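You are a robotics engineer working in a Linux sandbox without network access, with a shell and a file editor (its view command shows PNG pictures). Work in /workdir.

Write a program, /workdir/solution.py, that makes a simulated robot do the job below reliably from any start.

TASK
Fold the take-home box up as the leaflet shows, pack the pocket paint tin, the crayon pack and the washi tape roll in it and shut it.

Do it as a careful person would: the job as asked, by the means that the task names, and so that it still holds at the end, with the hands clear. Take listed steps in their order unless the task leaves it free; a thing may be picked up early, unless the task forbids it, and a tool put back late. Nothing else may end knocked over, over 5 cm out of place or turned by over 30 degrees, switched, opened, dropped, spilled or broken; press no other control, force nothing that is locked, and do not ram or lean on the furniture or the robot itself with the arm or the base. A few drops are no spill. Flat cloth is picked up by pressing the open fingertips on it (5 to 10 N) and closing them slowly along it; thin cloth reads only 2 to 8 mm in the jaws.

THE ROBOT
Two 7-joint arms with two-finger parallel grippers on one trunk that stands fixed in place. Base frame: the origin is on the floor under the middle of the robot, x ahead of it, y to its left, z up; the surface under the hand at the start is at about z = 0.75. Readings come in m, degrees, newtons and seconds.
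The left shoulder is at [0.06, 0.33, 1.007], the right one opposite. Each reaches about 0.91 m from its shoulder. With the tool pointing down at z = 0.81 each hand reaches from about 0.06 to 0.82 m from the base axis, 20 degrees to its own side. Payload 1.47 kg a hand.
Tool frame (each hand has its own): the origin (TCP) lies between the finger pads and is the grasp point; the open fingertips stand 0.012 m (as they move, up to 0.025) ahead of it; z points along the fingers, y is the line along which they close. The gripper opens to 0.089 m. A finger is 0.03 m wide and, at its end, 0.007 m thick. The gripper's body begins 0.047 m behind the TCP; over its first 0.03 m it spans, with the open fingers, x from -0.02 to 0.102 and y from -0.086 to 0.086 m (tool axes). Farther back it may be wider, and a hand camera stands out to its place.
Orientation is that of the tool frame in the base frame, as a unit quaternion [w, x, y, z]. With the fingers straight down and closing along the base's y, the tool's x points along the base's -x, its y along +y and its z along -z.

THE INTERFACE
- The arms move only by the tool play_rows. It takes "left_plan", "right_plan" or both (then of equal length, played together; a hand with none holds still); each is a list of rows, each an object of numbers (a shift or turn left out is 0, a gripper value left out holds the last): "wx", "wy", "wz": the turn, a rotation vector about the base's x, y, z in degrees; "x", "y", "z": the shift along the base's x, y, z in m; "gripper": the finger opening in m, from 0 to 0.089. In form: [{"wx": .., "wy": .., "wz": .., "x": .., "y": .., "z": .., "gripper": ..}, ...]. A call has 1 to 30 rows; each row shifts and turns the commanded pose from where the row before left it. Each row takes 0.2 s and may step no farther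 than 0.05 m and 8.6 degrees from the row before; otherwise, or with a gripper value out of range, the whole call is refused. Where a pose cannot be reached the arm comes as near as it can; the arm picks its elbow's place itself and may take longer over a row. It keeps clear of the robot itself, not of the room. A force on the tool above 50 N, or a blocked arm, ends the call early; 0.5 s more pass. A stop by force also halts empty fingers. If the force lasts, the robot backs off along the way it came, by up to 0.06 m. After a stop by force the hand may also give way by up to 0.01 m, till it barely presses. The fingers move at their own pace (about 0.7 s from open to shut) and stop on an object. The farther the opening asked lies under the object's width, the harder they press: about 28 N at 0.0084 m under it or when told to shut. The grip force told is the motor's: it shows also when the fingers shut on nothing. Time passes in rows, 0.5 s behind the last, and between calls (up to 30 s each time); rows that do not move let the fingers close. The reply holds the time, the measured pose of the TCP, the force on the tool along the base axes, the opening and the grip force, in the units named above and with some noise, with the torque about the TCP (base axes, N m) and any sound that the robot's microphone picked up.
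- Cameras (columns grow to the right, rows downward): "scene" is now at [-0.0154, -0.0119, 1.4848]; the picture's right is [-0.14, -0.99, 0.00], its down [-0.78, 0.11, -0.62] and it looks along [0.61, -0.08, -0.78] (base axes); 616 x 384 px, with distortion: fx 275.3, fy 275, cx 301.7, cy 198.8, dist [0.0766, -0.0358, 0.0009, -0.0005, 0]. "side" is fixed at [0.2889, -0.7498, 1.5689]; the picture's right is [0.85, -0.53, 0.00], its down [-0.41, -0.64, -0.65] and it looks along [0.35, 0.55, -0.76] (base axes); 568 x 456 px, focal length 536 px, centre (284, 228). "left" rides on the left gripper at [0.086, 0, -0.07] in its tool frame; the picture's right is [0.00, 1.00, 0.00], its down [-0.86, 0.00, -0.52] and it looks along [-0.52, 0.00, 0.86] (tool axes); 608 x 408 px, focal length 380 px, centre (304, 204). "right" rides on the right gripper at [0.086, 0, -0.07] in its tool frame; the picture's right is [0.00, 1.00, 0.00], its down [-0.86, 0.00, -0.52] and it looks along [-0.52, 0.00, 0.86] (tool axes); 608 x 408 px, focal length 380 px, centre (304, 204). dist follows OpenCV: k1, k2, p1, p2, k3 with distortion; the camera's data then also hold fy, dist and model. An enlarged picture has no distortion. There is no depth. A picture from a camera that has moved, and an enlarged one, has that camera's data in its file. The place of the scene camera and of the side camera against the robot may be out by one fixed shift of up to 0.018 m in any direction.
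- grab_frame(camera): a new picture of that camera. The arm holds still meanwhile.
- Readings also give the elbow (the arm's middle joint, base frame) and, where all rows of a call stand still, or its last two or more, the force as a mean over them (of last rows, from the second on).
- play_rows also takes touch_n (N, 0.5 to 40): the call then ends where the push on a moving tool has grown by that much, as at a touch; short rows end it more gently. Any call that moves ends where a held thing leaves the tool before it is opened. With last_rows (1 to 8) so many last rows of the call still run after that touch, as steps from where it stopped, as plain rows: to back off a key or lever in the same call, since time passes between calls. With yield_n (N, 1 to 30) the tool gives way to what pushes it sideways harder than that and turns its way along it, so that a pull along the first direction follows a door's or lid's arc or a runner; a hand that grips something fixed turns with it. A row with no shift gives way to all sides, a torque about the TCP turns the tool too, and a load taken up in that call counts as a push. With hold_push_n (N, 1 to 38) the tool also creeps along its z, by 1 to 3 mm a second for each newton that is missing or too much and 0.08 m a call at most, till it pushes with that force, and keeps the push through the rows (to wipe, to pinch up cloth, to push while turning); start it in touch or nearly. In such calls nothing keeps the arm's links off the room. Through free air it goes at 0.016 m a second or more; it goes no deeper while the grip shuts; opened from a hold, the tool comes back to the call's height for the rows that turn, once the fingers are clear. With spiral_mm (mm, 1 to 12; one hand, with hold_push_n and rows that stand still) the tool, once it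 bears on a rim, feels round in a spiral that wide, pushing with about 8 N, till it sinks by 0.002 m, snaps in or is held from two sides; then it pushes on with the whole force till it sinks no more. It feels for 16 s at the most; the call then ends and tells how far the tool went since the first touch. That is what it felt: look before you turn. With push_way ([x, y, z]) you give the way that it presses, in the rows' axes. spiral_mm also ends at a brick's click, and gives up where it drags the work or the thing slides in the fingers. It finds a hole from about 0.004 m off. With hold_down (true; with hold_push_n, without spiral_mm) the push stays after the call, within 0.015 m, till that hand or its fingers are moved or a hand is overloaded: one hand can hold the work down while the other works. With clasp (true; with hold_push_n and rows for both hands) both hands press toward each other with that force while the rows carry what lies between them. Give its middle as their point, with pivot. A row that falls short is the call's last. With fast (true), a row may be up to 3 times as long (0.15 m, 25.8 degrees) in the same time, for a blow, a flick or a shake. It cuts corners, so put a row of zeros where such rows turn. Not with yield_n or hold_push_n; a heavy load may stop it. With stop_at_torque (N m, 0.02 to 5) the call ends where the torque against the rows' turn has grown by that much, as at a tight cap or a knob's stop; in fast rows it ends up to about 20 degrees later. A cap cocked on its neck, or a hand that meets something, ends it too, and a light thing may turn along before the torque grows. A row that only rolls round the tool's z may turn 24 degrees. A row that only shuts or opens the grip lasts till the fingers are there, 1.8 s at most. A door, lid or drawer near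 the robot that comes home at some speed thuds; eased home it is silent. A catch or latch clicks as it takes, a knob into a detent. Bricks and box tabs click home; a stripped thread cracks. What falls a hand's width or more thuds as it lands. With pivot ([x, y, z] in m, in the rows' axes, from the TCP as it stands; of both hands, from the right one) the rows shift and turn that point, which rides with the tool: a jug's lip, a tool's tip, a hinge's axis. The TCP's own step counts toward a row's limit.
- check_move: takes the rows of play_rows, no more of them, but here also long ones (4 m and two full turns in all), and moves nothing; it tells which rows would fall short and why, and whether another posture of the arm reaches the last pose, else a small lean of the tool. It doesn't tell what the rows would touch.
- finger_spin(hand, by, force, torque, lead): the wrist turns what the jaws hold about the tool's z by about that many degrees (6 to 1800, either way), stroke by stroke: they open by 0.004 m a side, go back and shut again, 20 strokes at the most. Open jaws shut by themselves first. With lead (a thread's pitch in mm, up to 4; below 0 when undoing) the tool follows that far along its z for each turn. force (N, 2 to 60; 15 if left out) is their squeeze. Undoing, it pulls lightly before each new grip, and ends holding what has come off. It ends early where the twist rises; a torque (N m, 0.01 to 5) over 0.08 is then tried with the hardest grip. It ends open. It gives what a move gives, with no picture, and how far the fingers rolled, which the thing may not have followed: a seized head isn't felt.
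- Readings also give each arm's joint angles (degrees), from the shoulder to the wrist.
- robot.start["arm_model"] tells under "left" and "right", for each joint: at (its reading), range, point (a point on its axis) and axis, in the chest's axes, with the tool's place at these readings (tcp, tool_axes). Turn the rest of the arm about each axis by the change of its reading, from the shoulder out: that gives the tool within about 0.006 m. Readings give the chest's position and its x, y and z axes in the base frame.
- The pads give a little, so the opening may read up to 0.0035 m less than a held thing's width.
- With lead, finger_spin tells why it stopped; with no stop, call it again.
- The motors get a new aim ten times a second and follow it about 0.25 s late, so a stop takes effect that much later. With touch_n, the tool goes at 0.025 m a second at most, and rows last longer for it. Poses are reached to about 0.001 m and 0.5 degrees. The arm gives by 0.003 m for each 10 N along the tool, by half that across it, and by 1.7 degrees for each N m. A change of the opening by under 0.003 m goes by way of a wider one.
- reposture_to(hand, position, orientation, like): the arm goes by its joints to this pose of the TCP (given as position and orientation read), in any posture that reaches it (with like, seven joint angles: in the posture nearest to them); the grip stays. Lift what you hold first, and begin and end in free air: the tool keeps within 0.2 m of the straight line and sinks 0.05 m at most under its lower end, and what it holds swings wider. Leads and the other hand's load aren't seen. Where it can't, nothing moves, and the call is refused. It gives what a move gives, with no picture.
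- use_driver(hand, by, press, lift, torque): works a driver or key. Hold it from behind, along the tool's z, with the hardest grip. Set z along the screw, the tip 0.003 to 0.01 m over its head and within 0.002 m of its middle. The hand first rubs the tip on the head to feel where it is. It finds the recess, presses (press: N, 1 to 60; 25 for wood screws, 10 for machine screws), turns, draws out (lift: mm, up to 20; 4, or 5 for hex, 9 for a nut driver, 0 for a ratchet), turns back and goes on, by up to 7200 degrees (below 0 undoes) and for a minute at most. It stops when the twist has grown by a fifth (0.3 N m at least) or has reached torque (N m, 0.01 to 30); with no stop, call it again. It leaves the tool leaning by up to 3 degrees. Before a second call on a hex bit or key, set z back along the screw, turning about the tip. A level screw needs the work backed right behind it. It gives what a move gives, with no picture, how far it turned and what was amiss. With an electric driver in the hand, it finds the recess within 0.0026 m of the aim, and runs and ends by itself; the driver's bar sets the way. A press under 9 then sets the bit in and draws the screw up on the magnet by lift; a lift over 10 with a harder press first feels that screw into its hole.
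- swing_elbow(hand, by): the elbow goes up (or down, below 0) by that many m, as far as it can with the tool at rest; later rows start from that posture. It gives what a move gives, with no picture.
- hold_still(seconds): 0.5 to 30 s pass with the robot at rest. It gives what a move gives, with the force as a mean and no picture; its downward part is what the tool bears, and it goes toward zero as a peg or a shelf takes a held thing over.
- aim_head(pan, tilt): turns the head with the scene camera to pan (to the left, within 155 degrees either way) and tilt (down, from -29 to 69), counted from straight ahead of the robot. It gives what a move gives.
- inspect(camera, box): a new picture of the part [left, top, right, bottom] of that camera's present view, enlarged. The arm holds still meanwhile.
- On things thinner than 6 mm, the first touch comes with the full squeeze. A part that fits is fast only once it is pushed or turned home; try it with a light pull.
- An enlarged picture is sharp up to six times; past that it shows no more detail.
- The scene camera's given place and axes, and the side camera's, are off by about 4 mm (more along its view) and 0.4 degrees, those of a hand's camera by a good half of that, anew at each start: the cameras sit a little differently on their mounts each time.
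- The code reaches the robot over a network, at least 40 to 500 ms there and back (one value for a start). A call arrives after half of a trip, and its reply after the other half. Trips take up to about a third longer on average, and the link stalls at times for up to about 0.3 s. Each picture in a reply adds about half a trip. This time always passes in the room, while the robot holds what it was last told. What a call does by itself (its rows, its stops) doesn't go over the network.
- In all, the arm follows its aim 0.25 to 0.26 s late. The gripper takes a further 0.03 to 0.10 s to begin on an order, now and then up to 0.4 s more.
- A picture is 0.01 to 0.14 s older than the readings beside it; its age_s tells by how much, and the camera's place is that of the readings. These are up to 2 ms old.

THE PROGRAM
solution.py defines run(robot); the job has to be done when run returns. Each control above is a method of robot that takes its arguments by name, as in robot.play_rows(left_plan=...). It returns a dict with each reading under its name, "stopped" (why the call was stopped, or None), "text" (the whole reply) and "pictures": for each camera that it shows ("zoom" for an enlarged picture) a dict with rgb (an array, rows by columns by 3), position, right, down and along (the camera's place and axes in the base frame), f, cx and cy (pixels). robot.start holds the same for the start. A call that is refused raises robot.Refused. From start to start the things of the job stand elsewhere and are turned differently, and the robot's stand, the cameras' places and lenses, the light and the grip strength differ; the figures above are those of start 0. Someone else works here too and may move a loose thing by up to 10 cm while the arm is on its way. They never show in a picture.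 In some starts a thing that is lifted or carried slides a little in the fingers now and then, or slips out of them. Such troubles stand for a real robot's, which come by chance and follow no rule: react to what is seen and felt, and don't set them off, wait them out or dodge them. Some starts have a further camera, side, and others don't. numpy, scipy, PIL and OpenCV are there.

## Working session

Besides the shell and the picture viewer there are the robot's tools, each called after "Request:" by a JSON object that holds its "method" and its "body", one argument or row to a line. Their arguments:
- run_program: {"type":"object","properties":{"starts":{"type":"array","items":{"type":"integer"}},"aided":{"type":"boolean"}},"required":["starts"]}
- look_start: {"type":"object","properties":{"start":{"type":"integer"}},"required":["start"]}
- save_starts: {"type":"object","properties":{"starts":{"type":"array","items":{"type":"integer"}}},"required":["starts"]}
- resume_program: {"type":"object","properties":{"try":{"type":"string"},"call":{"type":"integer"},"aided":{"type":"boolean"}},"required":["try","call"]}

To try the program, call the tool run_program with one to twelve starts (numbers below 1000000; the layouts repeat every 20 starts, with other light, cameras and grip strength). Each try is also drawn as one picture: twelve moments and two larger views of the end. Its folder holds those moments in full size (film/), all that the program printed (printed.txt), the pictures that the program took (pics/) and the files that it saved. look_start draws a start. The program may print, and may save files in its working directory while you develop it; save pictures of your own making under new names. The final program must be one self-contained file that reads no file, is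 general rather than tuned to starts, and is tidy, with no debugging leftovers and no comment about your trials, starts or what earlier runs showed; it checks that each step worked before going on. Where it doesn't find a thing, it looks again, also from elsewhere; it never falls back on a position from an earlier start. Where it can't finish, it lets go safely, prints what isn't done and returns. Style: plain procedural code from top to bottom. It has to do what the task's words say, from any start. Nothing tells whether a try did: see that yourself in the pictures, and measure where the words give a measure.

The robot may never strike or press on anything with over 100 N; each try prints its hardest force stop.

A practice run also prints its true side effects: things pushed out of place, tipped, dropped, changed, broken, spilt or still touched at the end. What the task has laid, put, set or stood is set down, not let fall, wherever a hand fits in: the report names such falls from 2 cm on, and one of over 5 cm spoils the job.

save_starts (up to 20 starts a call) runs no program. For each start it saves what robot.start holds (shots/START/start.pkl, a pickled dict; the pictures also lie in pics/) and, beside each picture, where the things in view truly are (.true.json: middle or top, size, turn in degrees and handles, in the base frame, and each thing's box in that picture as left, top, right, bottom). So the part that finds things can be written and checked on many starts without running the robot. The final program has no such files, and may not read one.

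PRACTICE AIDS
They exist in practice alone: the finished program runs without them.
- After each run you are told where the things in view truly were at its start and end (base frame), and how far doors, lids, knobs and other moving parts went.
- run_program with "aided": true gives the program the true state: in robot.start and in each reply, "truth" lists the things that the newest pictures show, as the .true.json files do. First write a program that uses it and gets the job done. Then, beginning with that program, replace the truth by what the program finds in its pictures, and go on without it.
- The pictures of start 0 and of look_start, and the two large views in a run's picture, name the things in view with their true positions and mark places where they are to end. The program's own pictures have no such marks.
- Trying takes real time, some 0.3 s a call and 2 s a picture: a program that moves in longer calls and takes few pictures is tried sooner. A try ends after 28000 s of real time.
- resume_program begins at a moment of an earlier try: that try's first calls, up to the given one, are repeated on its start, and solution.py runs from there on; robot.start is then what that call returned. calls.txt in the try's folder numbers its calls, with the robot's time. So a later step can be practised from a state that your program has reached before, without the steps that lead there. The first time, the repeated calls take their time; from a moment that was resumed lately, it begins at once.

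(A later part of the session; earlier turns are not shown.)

View /workdir/pics/ov0.png

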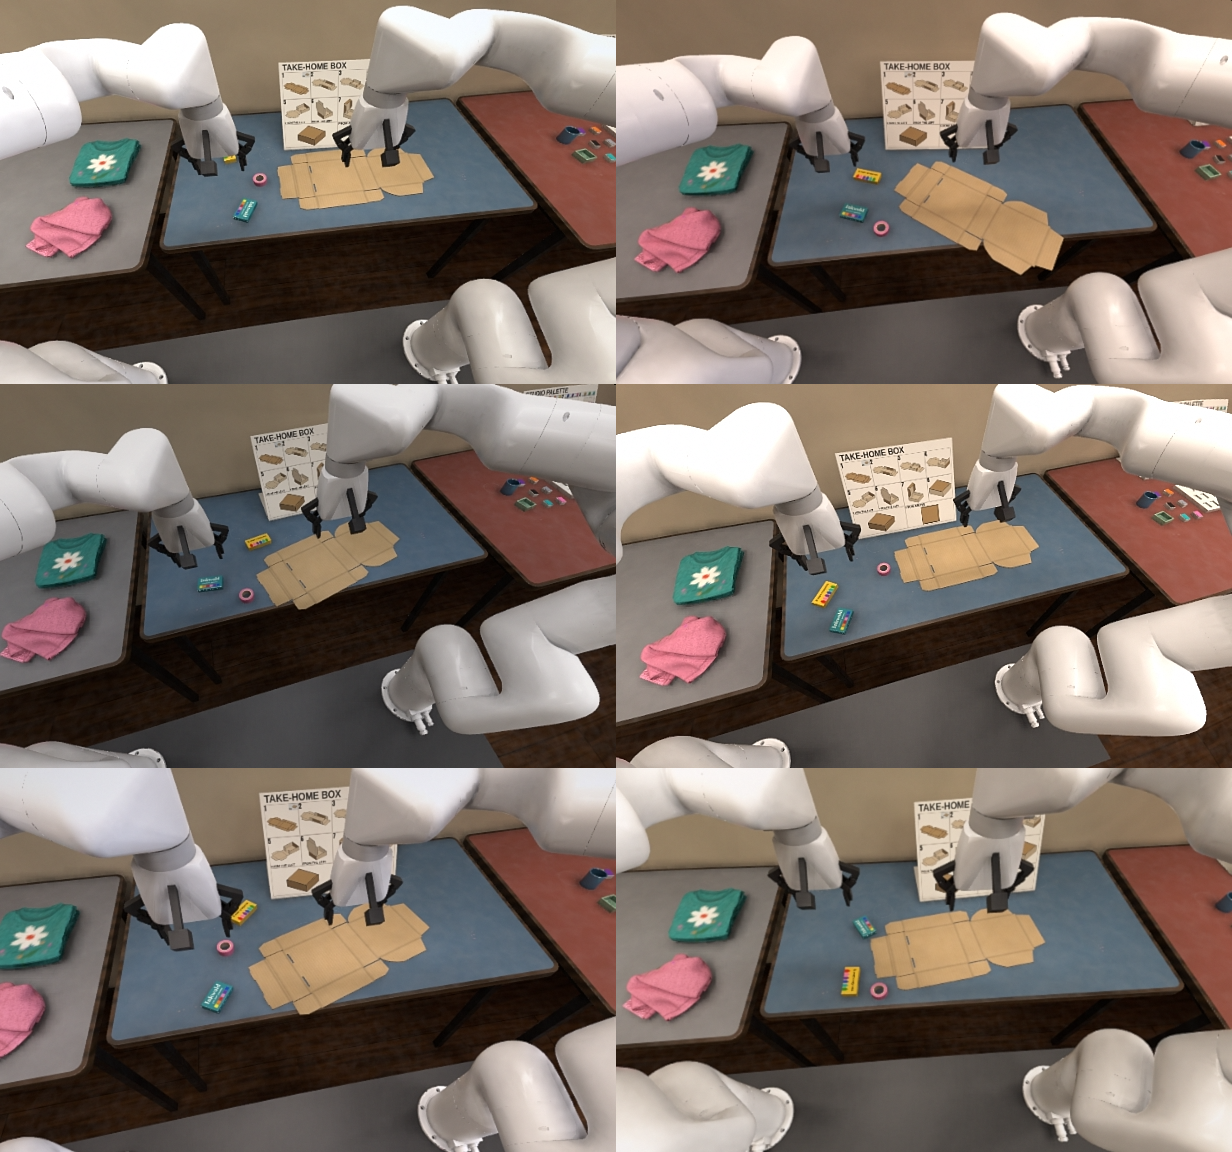

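View /workdir/runs/002_start0/pics/001_zoom.png

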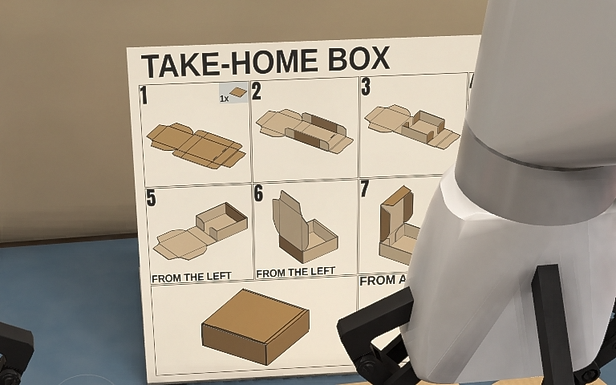

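View /workdir/runs/002_start0/pics/002_zoom.png

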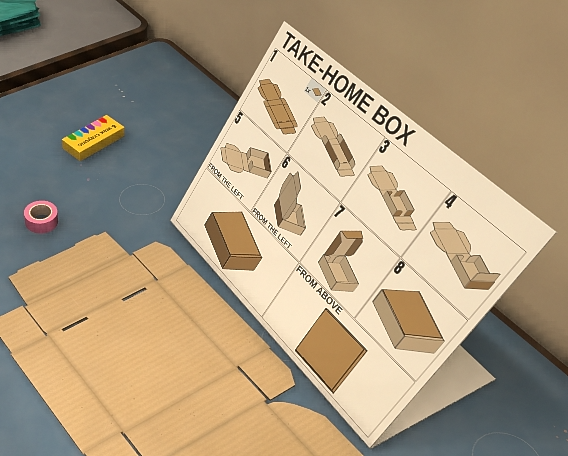

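View /workdir/runs/002_start0/pics/006_zoom.png

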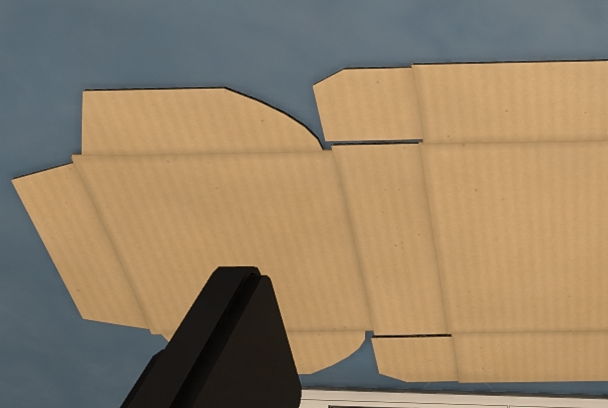

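View /workdir/runs/002_start0/pics/007_zoom.png

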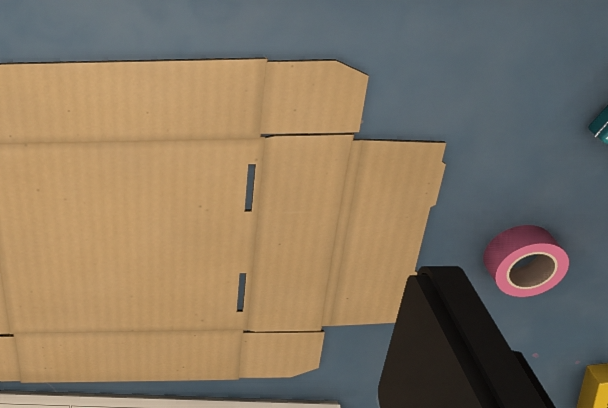

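```bash
cd /workdir; cat > solution.py <<'EOF'
import numpy as np
from PIL import Image
def run(robot):
    for b in ([215,55,285,105],[275,50,345,100],[220,90,290,135],[280,85,350,130],[225,115,345,160]):
        r = robot.inspect(camera='scene', box=b)
EOF
```

```text
(no output)
```

Request:
{"method": "run_program", "body": {
  "starts": [3],
  "aided": true
}}

```text
start 3: the program ran to its end; ended at 1 s after 5 calls; force stops 0; side effects: none; picture: runs/003_start3/film.png
truly, at the start (base frame, m): take-home box middle [0.555, -0.304, 0.751], turned -179.0 degrees; pocket paint tin middle [0.383, 0.116, 0.759], turned -26.0 degrees; take-home box inside top [0.555, -0.305, 0.753], turned -179.0 degrees; crayon pack middle [0.497, 0.159, 0.759], turned -34.0 degrees; washi tape roll middle [0.548, -0.05, 0.759], turned -12.0 degrees; take-home box right side middle [0.447, -0.305, 0.751], turned to -0.0 degrees (shut 90.0, open 0.0); take-home box right back ear middle [0.449, -0.418, 0.751], turned to 0.0 degrees (shut 90.0, open 0.0); take-home box right front ear middle [0.445, -0.193, 0.751], turned to -0.0 degrees (shut 90.0, open 0.0); take-home box back wall middle [0.557, -0.417, 0.751], turned to -0.0 degrees (shut 90.0, open 0.0); take-home box front wall middle [0.553, -0.19, 0.751], turned to -0.0 degrees (shut 90.0, open 0.0); take-home box wall top middle [0.553, -0.161, 0.751], turned to -0.0 degrees (shut 90.0, open 0.0); take-home box right lid wing middle [0.461, -0.53, 0.751], turned to 0.0 degrees (shut 90.0, open 0.0); take-home box left side middle [0.663, -0.302, 0.751], turned to -0.0 degrees (shut 90.0, open 0.0); take-home box inner wall middle [0.552, -0.131, 0.751], turned to -0.0 degrees (shut 90.0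, open 0.0); take-home box lid middle [0.558, -0.525, 0.751], turned to 0.0 degrees (shut 90.0, open 0.0); take-home box left back ear middle [0.665, -0.415, 0.751], turned to 0.0 degrees (shut 90.0, open 0.0)
truly, at the end (base frame, m): take-home box middle [0.555, -0.304, 0.751], turned -179.0 degrees; pocket paint tin middle [0.383, 0.116, 0.759], turned -26.0 degrees; take-home box inside top [0.555, -0.305, 0.753], turned -179.0 degrees; crayon pack middle [0.497, 0.159, 0.759], turned -34.0 degrees; washi tape roll middle [0.548, -0.05, 0.759], turned -12.0 degrees; take-home box right side middle [0.447, -0.305, 0.751], turned to -0.0 degrees (shut 90.0, open 0.0); take-home box right back ear middle [0.449, -0.418, 0.751], turned to 0.0 degrees (shut 90.0, open 0.0); take-home box right front ear middle [0.445, -0.193, 0.751], turned to -0.0 degrees (shut 90.0, open 0.0); take-home box back wall middle [0.557, -0.417, 0.751], turned to -0.0 degrees (shut 90.0, open 0.0); take-home box front wall middle [0.553, -0.19, 0.751], turned to -0.0 degrees (shut 90.0, open 0.0); take-home box wall top middle [0.553, -0.161, 0.751], turned to -0.0 degrees (shut 90.0, open 0.0); take-home box right lid wing middle [0.461, -0.53, 0.751], turned to 0.0 degrees (shut 90.0, open 0.0); take-home box left side middle [0.663, -0.302, 0.751], turned to -0.0 degrees (shut 90.0, open 0.0); take-home box inner wall middle [0.552, -0.131, 0.751], turned to -0.0 degrees (shut 90.0, open 0.0); take-home box lid middle [0.558, -0.525, 0.751], turned to 0.0 degrees (shut 90.0, open 0.0); take-home box left back ear middle [0.665, -0.415, 0.751], turned to 0.0 degrees (shut 90.0, open 0.0)
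truly, parts that move: take-home box right side turns from 90 (shut) to 0 (open) degrees: -0 at the start, -0 to -0 on the way, -0 at the end; take-home box right back ear turns from 90 (shut) to 0 (open) degrees: 0 at the start, 0 to 0 on the way, 0 at the end; take-home box right front ear turns from 90 (shut) to 0 (open) degrees: -0 at the start, -0 to -0 on the way, -0 at the end; take-home box back wall turns from 90 (shut) to 0 (open) degrees: -0 at the start, -0 to -0 on the way, -0 at the end; take-home box front wall turns from 90 (shut) to 0 (open) degrees: -0 at the start, -0 to -0 on the way, -0 at the end; take-home box wall top turns from 90 (shut) to 0 (open) degrees: -0 at the start, -0 to -0 on the way, -0 at the end; take-home box right lid wing turns from 90 (shut) to 0 (open) degrees: 0 at the start, 0 to 0 on the way, 0 at the end; take-home box left side turns from 90 (shut) to 0 (open) degrees: -0 at the start, -0 to -0 on the way, -0 at the end
```

```bash
cd /workdir; python3 -c "
from PIL import Image
import numpy as np
ims=[Image.open(f'runs/003_start3/pics/00{i}_zoom.png') for i in range(1,6)]
print([i.size for i in ims])
W=Image.new('RGB',(1232,1152))
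for k,i in enumerate(ims): W.paste(i,((k%2)*616,(k//2)*384))
W.save('pics/leaf.png')
"
```

```text
[(616, 385), (616, 385), (616, 385), (616, 385), (616, 385)]
```

View /workdir/pics/leaf.png

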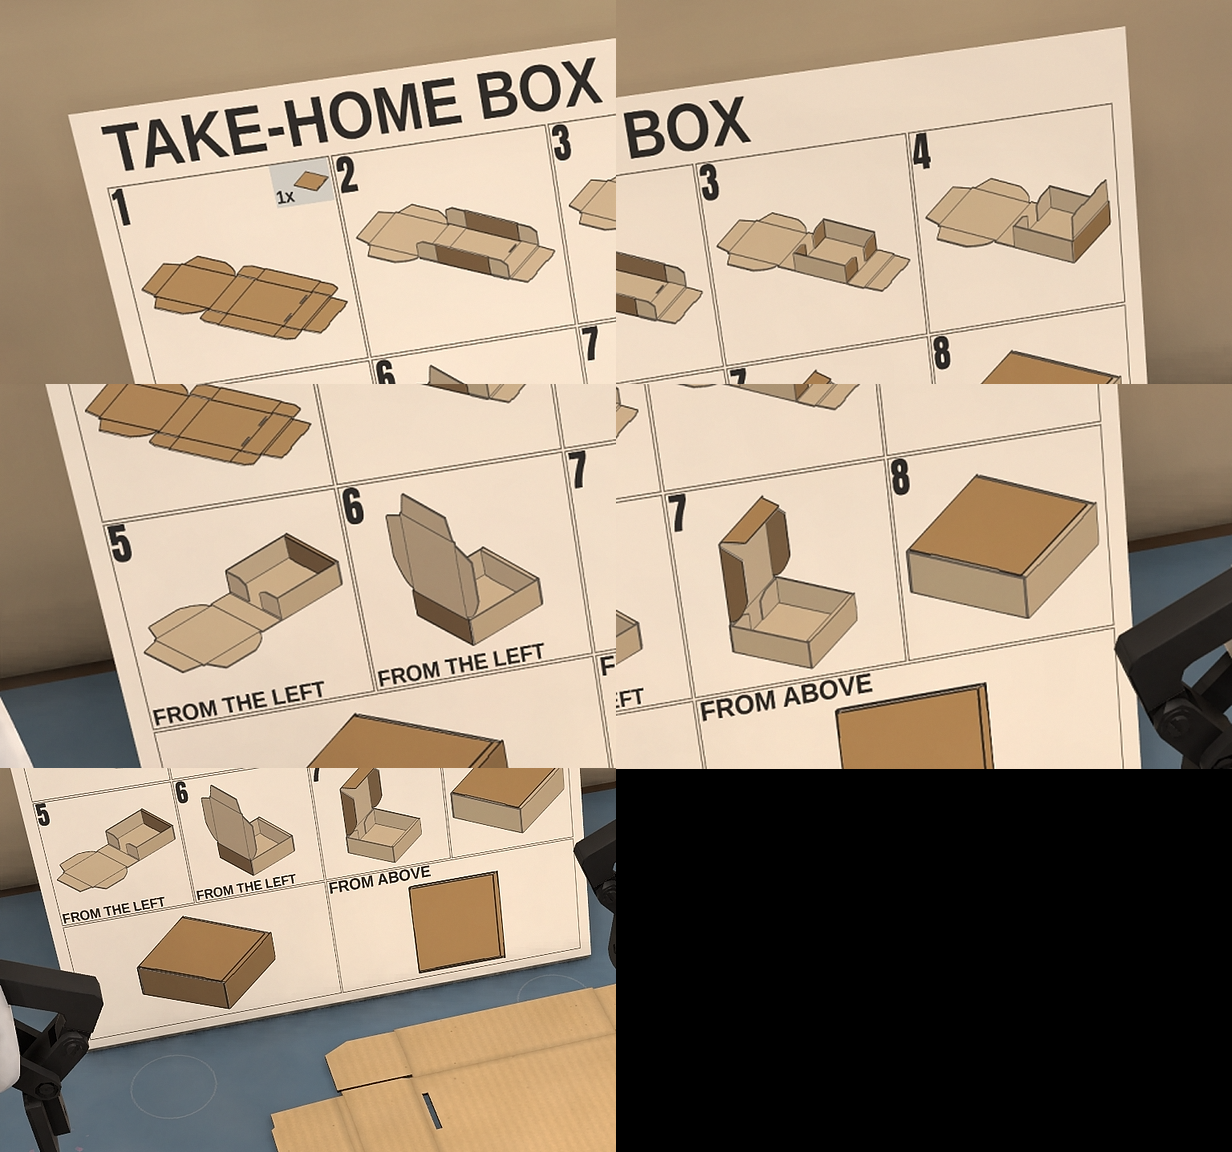

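```bash
mkdir -p /workdir/dev; cd /workdir; cat > dev/lib0.py <<'EOF'
import numpy as np, time, json, pickle
from scipy.spatial.transform import Rotation as Rot
from PIL import Image
np.set_printoptions(precision=4, suppress=True, linewidth=200)
class S: pass
def q2R(q): return Rot.from_quat([q[1],q[2],q[3],q[0]]).as_matrix()
def R2q(R):
    q=Rot.from_matrix(R).as_quat(); return [float(q[3]),float(q[0]),float(q[1]),float(q[2])]
def rx(a): return Rot.from_euler('x',a,degrees=True).as_matrix()
def ry(a): return Rot.from_euler('y',a,degrees=True).as_matrix()
def rz(a): return Rot.from_euler('z',a,degrees=True).as_matrix()
DOWN=np.diag([-1.,1,-1])
def init(robot):
    S.robot=robot; S.r=robot.start; S.truth={}; S.cmd={}; note(robot.start)
    for h in ('left','right'): S.cmd[h]=pose(h)
def note(r):
    if 'left_position' in r: S.r=r
    for t in r.get('truth') or []: S.truth[t['name'].replace('take-home box ','')]=t
    return r
def pose(h): return np.array(S.r[h+'_position']), q2R(S.r[h+'_orientation'])
def force(h): return np.array(S.r[h+'_contact_force'])
def rows_to(p0,R0,p1,R1,step=0.04,turn=8,n=None):
    w=Rot.from_matrix(R1@R0.T).as_rotvec(degrees=True); d=p1-p0
    n=n or max(1,int(np.ceil(max(np.linalg.norm(d)/step,np.linalg.norm(w)/turn))))
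    return [dict(x=d[0]/n,y=d[1]/n,z=d[2]/n,wx=w[0]/n,wy=w[1]/n,wz=w[2]/n) for _ in range(n)]
def path(h,wps,step=0.04,turn=8,**kw):
    p,R=S.cmd[h]; rows=[]
    for w in wps:
        p1=np.array(w[0],float); R1=R if len(w)<2 or w[1] is None else w[1]
        rs=rows_to(p,R,p1,R1,step,turn)
        if len(w)>2 and w[2] is not None: rs[0]['gripper']=w[2]
        rows+=rs; p,R=p1,R1
    for i in range(0,len(rows),30):
        r=note(S.robot.play_rows(**{h+'_plan':rows[i:i+30]},**kw))
        if r['stopped']:
            print('STOP',h,r['stopped']); S.cmd[h]=pose(h); return r
    S.cmd[h]=(p,R)
    if 'hold_push_n' in kw or 'yield_n' in kw: S.cmd[h]=pose(h)
    return r
def go(h,p,R=None,g=None,**kw): return path(h,[(p,R,g)],**kw)
def grip(h,g): return note(S.robot.play_rows(**{h+'_plan':[dict(gripper=g)]}))
def rep(h,s=''):
    p,R=pose(h); print(s,h,'t',S.r['t'],'p',p,'err',(p-S.cmd[h][0])*1000,'F',force(h),'g',S.r[h+'_grip_width'])
EOF
cat > dev/e1.py <<'EOF'
def run(robot):
    init(robot)
    b=S.truth['take-home box']; c=np.array(b['centre']); 
    t0=time.time()
    # camera straight down over the blank
    Rc=ry(31.2)@DOWN
    for i,(dy,hz) in enumerate([(0.08,0.30),(-0.2,0.30)]):
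        cam=np.array([c[0]+0.03,c[1]+dy,0.75+hz])
        r=go('right',cam-Rc@np.array([0.086,0,-0.07]),Rc)
        print(r['text'], r['pictures'].keys(), time.time()-t0)
        r=note(robot.grab_frame(camera='right')); print(r['text'], time.time()-t0)
    # look at the left gripper
    go('right',[0.45,-0.3,1.05],DOWN)
    go('left',[0.45,0.0,0.9],DOWN)
    r=robot.aim_head(pan=0,tilt=50); print(r['text'], r['pictures'].keys())
    def zoom(cam,P,half):
        d=robot.grab_frame(camera=cam)['pictures'][cam]; v=np.array(P)-d['position']
        z=v@d['along']; u=d['cx']+d['f']*(v@d['right'])/z; w=d['cy']+d['f']*(v@d['down'])/z; s=half*d['f']/z
        return robot.inspect(camera=cam,box=[int(u-s*1.4),int(w-s),int(u+s*1.4),int(w+s)])
    Rh=ry(-90)@DOWN
    for R in (Rh, rx(90)@Rh):
      for g in (0.089,0.04,0.0):
        go('left',[0.5,0.0,1.0],R); grip('left',g); rep('left')
        zoom('scene',[0.44,0,1.0],0.11)
EOF
cat dev/lib0.py dev/e1.py > solution.py
```

```text
(no output)
```

Request:
{"method": "run_program", "body": {
  "starts": [5],
  "aided": true
}}

```text
start 5: the program ran to its end; ended at 33 s after 31 calls; force stops 0; side effects: none; picture: runs/004_start5/film.png
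truly, at the start (base frame, m): take-home box middle [0.506, -0.105, 0.751], turned -172.0 degrees; pocket paint tin middle [0.598, 0.121, 0.759], turned 28.0 degrees; take-home box inside top [0.506, -0.107, 0.753], turned -172.0 degrees; crayon pack middle [0.393, 0.154, 0.759], turned 177.0 degrees; washi tape roll middle [0.354, 0.072, 0.759], turned -161.0 degrees; take-home box inner wall middle [0.481, 0.066, 0.751], turned to -0.0 degrees (shut 90.0, open 0.0); take-home box wall top middle [0.485, 0.037, 0.751], turned to -0.0 degrees (shut 90.0, open 0.0); take-home box front wall middle [0.489, 0.007, 0.751], turned to -0.0 degrees (shut 90.0, open 0.0); take-home box right front ear middle [0.382, -0.009, 0.751], turned to -0.0 degrees (shut 90.0, open 0.0); take-home box right side middle [0.399, -0.121, 0.751], turned to -0.0 degrees (shut 90.0, open 0.0); take-home box right back ear middle [0.415, -0.232, 0.751], turned to 0.0 degrees (shut 90.0, open 0.0); take-home box left front ear middle [0.596, 0.022, 0.751], turned to -0.0 degrees (shut 90.0, open 0.0); take-home box back wall middle [0.522, -0.217, 0.751], turned to -0.0 degrees (shut 90.0, open 0.0); take-home box right lid wing middle [0.442, -0.341, 0.751], turned to 0.0 degrees (shut 90.0, open 0.0); take-home box lid middle [0.538, -0.324, 0.751], turned to 0.0 degrees (shut 90.0, open 0.0); take-home box left side middle [0.613, -0.089, 0.751], turned to -0.0 degrees (shut 90.0, open 0.0)
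truly, at the end (base frame, m): take-home box middle [0.506, -0.105, 0.751], turned -172.0 degrees; pocket paint tin middle [0.598, 0.121, 0.759], turned 28.0 degrees; take-home box inside top [0.506, -0.107, 0.753], turned -172.0 degrees; crayon pack middle [0.393, 0.154, 0.759], turned 177.0 degrees; washi tape roll middle [0.354, 0.072, 0.759], turned -161.0 degrees; take-home box front wall middle [0.489, 0.007, 0.751], turned to -0.0 degrees (shut 90.0, open 0.0); take-home box wall top middle [0.485, 0.037, 0.751], turned to -0.0 degrees (shut 90.0, open 0.0); take-home box inner wall middle [0.481, 0.066, 0.751], turned to -0.0 degrees (shut 90.0, open 0.0); take-home box left front ear middle [0.596, 0.022, 0.751], turned to -0.0 degrees (shut 90.0, open 0.0); take-home box right front ear middle [0.382, -0.009, 0.751], turned to -0.0 degrees (shut 90.0, open 0.0); take-home box left side middle [0.613, -0.089, 0.751], turned to -0.0 degrees (shut 90.0, open 0.0); take-home box right side middle [0.399, -0.121, 0.751], turned to -0.0 degrees (shut 90.0, open 0.0); take-home box right lid wing middle [0.442, -0.341, 0.751], turned to 0.0 degrees (shut 90.0, open 0.0); take-home box right back ear middle [0.415, -0.232, 0.751], turned to 0.0 degrees (shut 90.0, open 0.0); take-home box lid middle [0.538, -0.324, 0.751], turned to 0.0 degrees (shut 90.0, open 0.0); take-home box back wall middle [0.522, -0.217, 0.751], turned to -0.0 degrees (shut 90.0, open 0.0)
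truly, parts that move: take-home box inner wall turns from 90 (shut) to 0 (open) degrees: -0 at the start, -0 to -0 on the way, -0 at the end; take-home box wall top turns from 90 (shut) to 0 (open) degrees: -0 at the start, -0 to -0 on the way, -0 at the end; take-home box front wall turns from 90 (shut) to 0 (open) degrees: -0 at the start, -0 to -0 on the way, -0 at the end; take-home box right front ear turns from 90 (shut) to 0 (open) degrees: -0 at the start, -0 to -0 on the way, -0 at the end; take-home box right side turns from 90 (shut) to 0 (open) degrees: -0 at the start, -0 to -0 on the way, -0 at the end; take-home box right back ear turns from 90 (shut) to 0 (open) degrees: 0 at the start, 0 to 0 on the way, 0 at the end; take-home box left front ear turns from 90 (shut) to 0 (open) degrees: -0 at the start, -0 to -0 on the way, -0 at the end; take-home box back wall turns from 90 (shut) to 0 (open) degrees: -0 at the start, -0 to -0 on the way, -0 at the end
 stretched; short by 0.02 m and 2.0 degrees)
right joints allow a turn about the tool's z of: [330.0, -20.0]
chest position: [0.0001, -0.0001, 1.007]
chest axes: [[1.0, 0.0, 0.0], [0.0, 1.0, 0.0], [0.0, 0.0, 1.0]]
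head pan, tilt: [-4.2, 57.0] dict_keys([]) 2.202914237976074
taken 3.2938551902770996
t: 5.6
left_position: [0.4358, 0.1558, 1.0429]
left_orientation: [0.0, 0.0, 1.0, 0.0]
left_contact_force: [-0.4, 0.1, 0.2]
left_wrist_torque: [0.01, -0.01, -0.03]
left_grip_width: 0.0886
left_gripper_force: 0.0
left_joint angles: [40.0, -13.0, -13.6, 117.7, -3.1, 74.9, -152.3]
left_elbow: [0.0567, 0.3491, 1.305]
right_position: [0.5571, -0.3128, 0.9548]
right_orientation: [-0.251, -0.002, 0.968, 0.002]
right_contact_force: [0.0, 1.3, -0.2]
right_wrist_torque: [-0.03, -0.01, -0.01]
right_grip_width: 0.0889
right_gripper_force: 0.1
right_joint angles: [-5.9, 32.5, 10.7, 73.8, -3.4, 103.2, -175.5]
right_elbow: [0.2604, -0.3433, 1.2259]
right joints allow a turn about the tool's z of: [360.0, 0.0]
chest position: [0.0001, -0.0001, 1.007]
chest axes: [[1.0, 0.0, 0.0], [0.0, 1.0, 0.0], [0.0, 0.0, 1.0]]
head pan, tilt: [-4.2, 57.0] dict_keys([]) 6.326216220855713
taken 7.779197931289673
t: 13.2
left_position: [0.4505, -0.0007, 0.8997]
left_orientation: [0.0, 0.0, 1.0, 0.0]
left_contact_force: [-0.8, -0.9, 0.5]
left_wrist_torque: [-0.02, -0.03, -0.01]
left_grip_width: 0.0886
left_gripper_force: 0.0
left_joint angles: [45.6, 12.0, -5.7, 113.6, 1.4, 54.4, -140.8]
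left_elbow: [0.1393, 0.2545, 1.2814]
right_position: [0.4339, -0.3089, 1.0589]
right_orientation: [0.019, 0.0, 1.0, 0.002]
right_contact_force: [0.9, 0.9, -0.2]
right_wrist_torque: [0.02, -0.01, -0.02]
right_grip_width: 0.0889
right_gripper_force: 0.1
right_joint angles: [-94.0, 53.1, 126.8, 120.7, -41.4, 94.3, -138.0]
right_elbow: [0.087, -0.5451, 1.2087]
chest position: [0.0001, -0.0001, 1.007]
chest axes: [[1.0, 0.0, 0.0], [0.0, 1.0, 0.0], [0.0, 0.0, 1.0]]
head pan, tilt: [0.0, 50.1] dict_keys([])
 left t 17.2 p [0.5009 0.     1.0005] err [0.9 0.  0.5] F [ 0.8 -0.3 -0.9] g 0.0886
 left t 20.4 p [ 0.5009 -0.0007  1.0002] err [ 0.9 -0.7  0.2] F [0.3 0.  0.1] g 0.0395
 left t 22.9 p [ 0.501  -0.0007  1.0002] err [ 1.  -0.7  0.2] F [ 0.   0.3 -0.5] g 0.0
 left t 27.8 p [ 0.5006 -0.0008  0.9996] err [ 0.6 -0.8 -0.4] F [ 0.6 -0.3 -0.4] g 0.0889
 left t 30.2 p [ 0.5005 -0.0008  0.9996] err [ 0.5 -0.8 -0.4] F [0.1 0.4 0.4] g 0.0399
 left t 32.7 p [ 0.5006 -0.0008  0.9996] err [ 0.6 -0.8 -0.4] F [0.7 0.7 0. ] g 0.0001
```

```bash
cd /workdir; head -22 runs/004_start5/printed.txt; ls runs/004_start5/pics | grep png; cat > dev/mont.py <<'EOF'
import sys
from PIL import Image, ImageDraw
out=sys.argv[1]; cols=int(sys.argv[2]); sc=float(sys.argv[3]); fs=sys.argv[4:]
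ims=[Image.open(f).convert('RGB') for f in fs]
ims=[i.resize((int(i.width*sc),int(i.height*sc)),Image.LANCZOS) for i in ims]
w=max(i.width for i in ims); h=max(i.height for i in ims)
W=Image.new('RGB',(w*cols,h*((len(ims)+cols-1)//cols)))
for k,i in enumerate(ims):
    ImageDraw.Draw(i).text((3,3),fs[k].split('/')[-1],fill=(255,255,0)); W.paste(i,((k%cols)*w,(k//cols)*h))
W.save(out)
EOF
python3 dev/mont.py pics/m.png 2 1 runs/004_start5/pics/*zoom.png;  python3 dev/mont.py pics/m2.png 2 1 runs/004_start5/pics/00[1-9]*right.png
```

```text
t: 2.4
left_position: [0.4358, 0.1559, 1.0429]
left_orientation: [0.0, -0.001, 1.0, 0.0]
left_contact_force: [-0.6, -0.5, -0.4]
left_wrist_torque: [0.01, -0.03, -0.03]
left_grip_width: 0.0886
left_gripper_force: 0.0
left_joint angles: [40.0, -13.0, -13.6, 117.7, -3.1, 74.9, -152.3]
left_elbow: [0.0567, 0.3491, 1.305]
right_position: [0.5589, -0.0342, 0.9545]
right_orientation: [-0.249, -0.002, 0.969, 0.001]
right_contact_force: [0.1, 0.1, 0.4]
right_wrist_torque: [0.03, -0.01, -0.02]
right_grip_width: 0.0889
right_gripper_force: 0.0
right_joint angles: [31.0, 59.1, -22.1, 30.2, 29.9, 119.4, -157.0]
right_elbow: [0.3075, -0.2075, 1.1162]
right hand out of reach, approached as far as the arm can: row 8 (row 8: the arm is stretched; short by 0.02 m and 2.0 degrees)
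right joints allow a turn about the tool's z of: [330.0, -20.0]
chest position: [0.0001, -0.0001, 1.007]
chest axes: [[1.0, 0.0, 0.0], [0.0, 1.0, 0.0], [0.0, 0.0, 1.0]]
head pan, tilt: [-4.2, 57.0] dict_keys([]) 2.202914237976074
000_left.png
000_right.png
000_scene.png
000_side.png
002_right.png
005_right.png
013_scene.png
014_zoom.png
017_scene.png
018_zoom.png
021_scene.png
022_zoom.png
025_scene.png
026_zoom.png
029_scene.png
030_zoom.png
033_scene.png
034_zoom.png
```

View /workdir/pics/m.png

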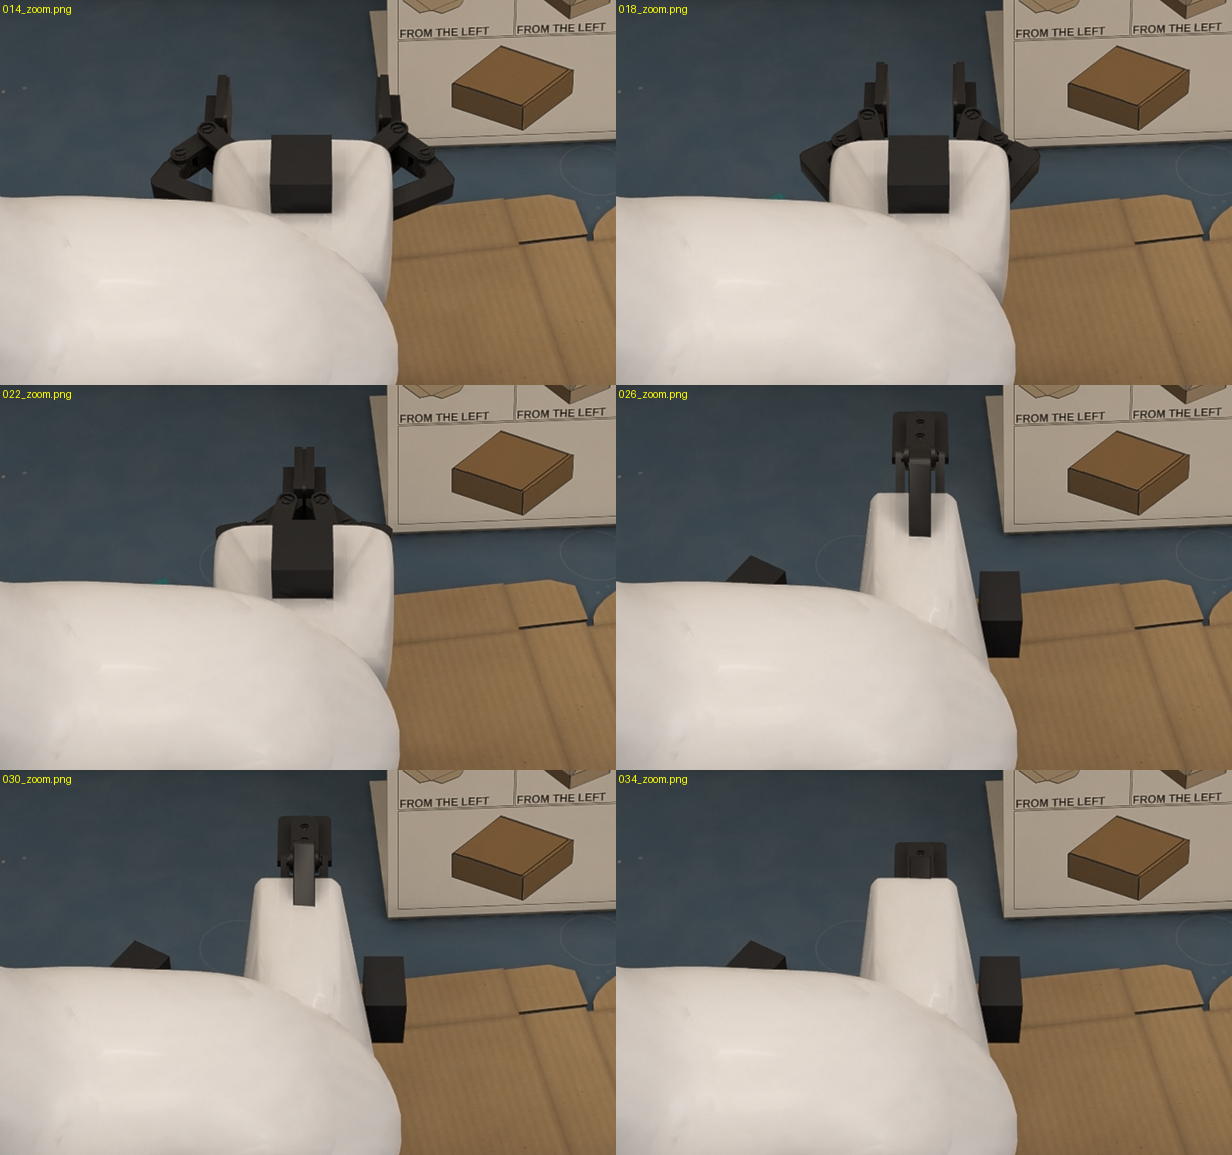

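View /workdir/pics/m2.png

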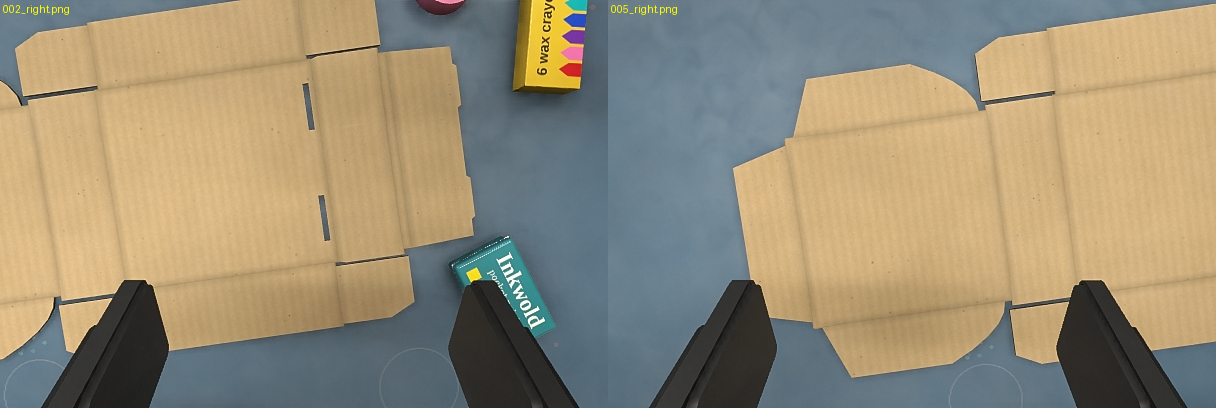

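```bash
cd /workdir; cat > dev/rect.py <<'EOF'
import numpy as np, json, cv2
from PIL import Image, ImageDraw
def load(p):
    d=json.load(open(p+'.json')); d['rgb']=np.array(Image.open(p+'.png').convert('RGB')); return d
def proj(d,P):
    v=P-np.array(d['position']); z=v@np.array(d['along']); x=v@np.array(d['right'])/z; y=v@np.array(d['down'])/z
    if 'dist' in d:
        k1,k2,p1,p2,k3=d['dist']; r=x*x+y*y; s=1+k1*r+k2*r*r+k3*r**3
        x,y=x*s+2*p1*x*y+p2*(r+2*x*x), y*s+p1*(r+2*y*y)+2*p2*x*y
    return np.stack([d['cx']+d['f']*x,d['cy']+d.get('fy',d['f'])*y],-1)
if __name__=='__main__':
    c=np.array([0.506,-0.105]); a=np.radians(8.4); R=np.array([[np.cos(a),-np.sin(a)],[np.sin(a),np.cos(a)]])
    s=4
    for name,(y0,y1) in (('002',(-0.11,0.22)),('005',(-0.37,-0.04))):
        d=load(f'runs/004_start5/pics/{name}_right')
        Y,X=np.meshgrid(np.arange(y0,y1,0.001/s),np.arange(-0.145,0.145,0.001/s))
        P=np.dstack([np.dstack([X,Y])@R.T+c,np.full(X.shape,0.753)])
        uv=(proj(d,P)-0.5).astype(np.float32)
        im=Image.fromarray(cv2.remap(d['rgb'],uv[...,0],uv[...,1],cv2.INTER_CUBIC)); D=ImageDraw.Draw(im,'RGBA')
        for y in range(int(y0*1000),int(y1*1000),10):
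            D.line([((y-y0*1000)*s,0),((y-y0*1000)*s,2000)],fill=(255,0,0,60)); D.text(((y-y0*1000)*s,0),str(y),fill='white')
        for x in range(-140,150,10):
            D.line([(0,(x+145)*s),(2000,(x+145)*s)],fill=(255,0,0,60)); D.text((0,(x+145)*s),str(x),fill='white')
        im.save(f'pics/r{name}.png')
EOF
python3 dev/rect.py; python3 - <<'EOF'
import json,glob,numpy as np
from collections import defaultdict
A=defaultdict(list)
for s in range(20):
    T={}
    for f in glob.glob(f'/workdir/shots/{s}/pics/*.true.json'):
        for t in json.load(open(f))['things']: T[t['name']]=t
    b=T['take-home box']; c=np.array(b['centre'])
    d=np.array(T['take-home box inner wall']['pivot'])-np.array(T['take-home box lid']['pivot']) if 'take-home box lid' in T and 'take-home box inner wall' in T else None
    a=np.arctan2(d[1],d[0])-np.pi/2 if d is not None else np.radians(b['yaw']+180)
    R=np.array([[np.cos(a),-np.sin(a),0],[np.sin(a),np.cos(a),0],[0,0,1]])
    for n,t in T.items():
        if 'pivot' in t: A[n].append(np.r_[(np.array(t['pivot'])-c)@R,(np.array(t['centre'])-c)@R])
        if 'leaflet' in n: print(s,t)
np.set_printoptions(precision=1,suppress=True)
for n,v in A.items(): print(n,len(v),np.mean(v,0)*1000)
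EOF
```

```text
16 {'name': 'box leaflet', 'centre': [0.721, -0.158, 0.883], 'size': [0.42, 0.193, 0.265], 'yaw': -92.0, 'tilt': 0, 'foot_top_z': [0.75, 1.015], 'box': [0, 252, 180, 408]}
17 {'name': 'box leaflet', 'centre': [0.721, -0.187, 0.883], 'size': [0.42, 0.193, 0.265], 'yaw': -88.0, 'tilt': 0, 'foot_top_z': [0.75, 1.015], 'box': [0, 267, 164, 408]}
take-home box right side 20 [ -81.4    0.3    0.  -108.2    0.2    0. ]
take-home box right front ear 19 [-108.7   83.5    0.  -108.   112.7    0. ]
take-home box right back ear 20 [-108.7  -83.1    0.  -108.1 -112.4    0. ]
take-home box inner wall 19 [  0.2 146.6   0.    0.1 172.8   0. ]
take-home box wall top 19 [  0.  139.7   0.    0.1 143.3   0. ]
take-home box front wall 20 [  0.1  86.8   0.    0.1 113.4   0. ]
take-home box back wall 20 [   0.   -86.6    0.     0.  -113.1    0. ]
take-home box right lid wing 13 [ -77.  -221.1    0.   -97.6 -224.5    0. ]
take-home box lid 15 [   0.2 -139.4    0.     0.2 -221.     0. ]
take-home box left side 20 [ 81.4   0.1   0.  108.3   0.2   0. ]
take-home box left front ear 13 [108.9  83.4   0.  108.2 112.4   0. ]
take-home box left back ear 17 [ 108.9  -83.1    0.   108.1 -112.6    0. ]
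take-home box left lid wing 3 [  76.3 -221.     0.    97.1 -224.8    0. ]
```

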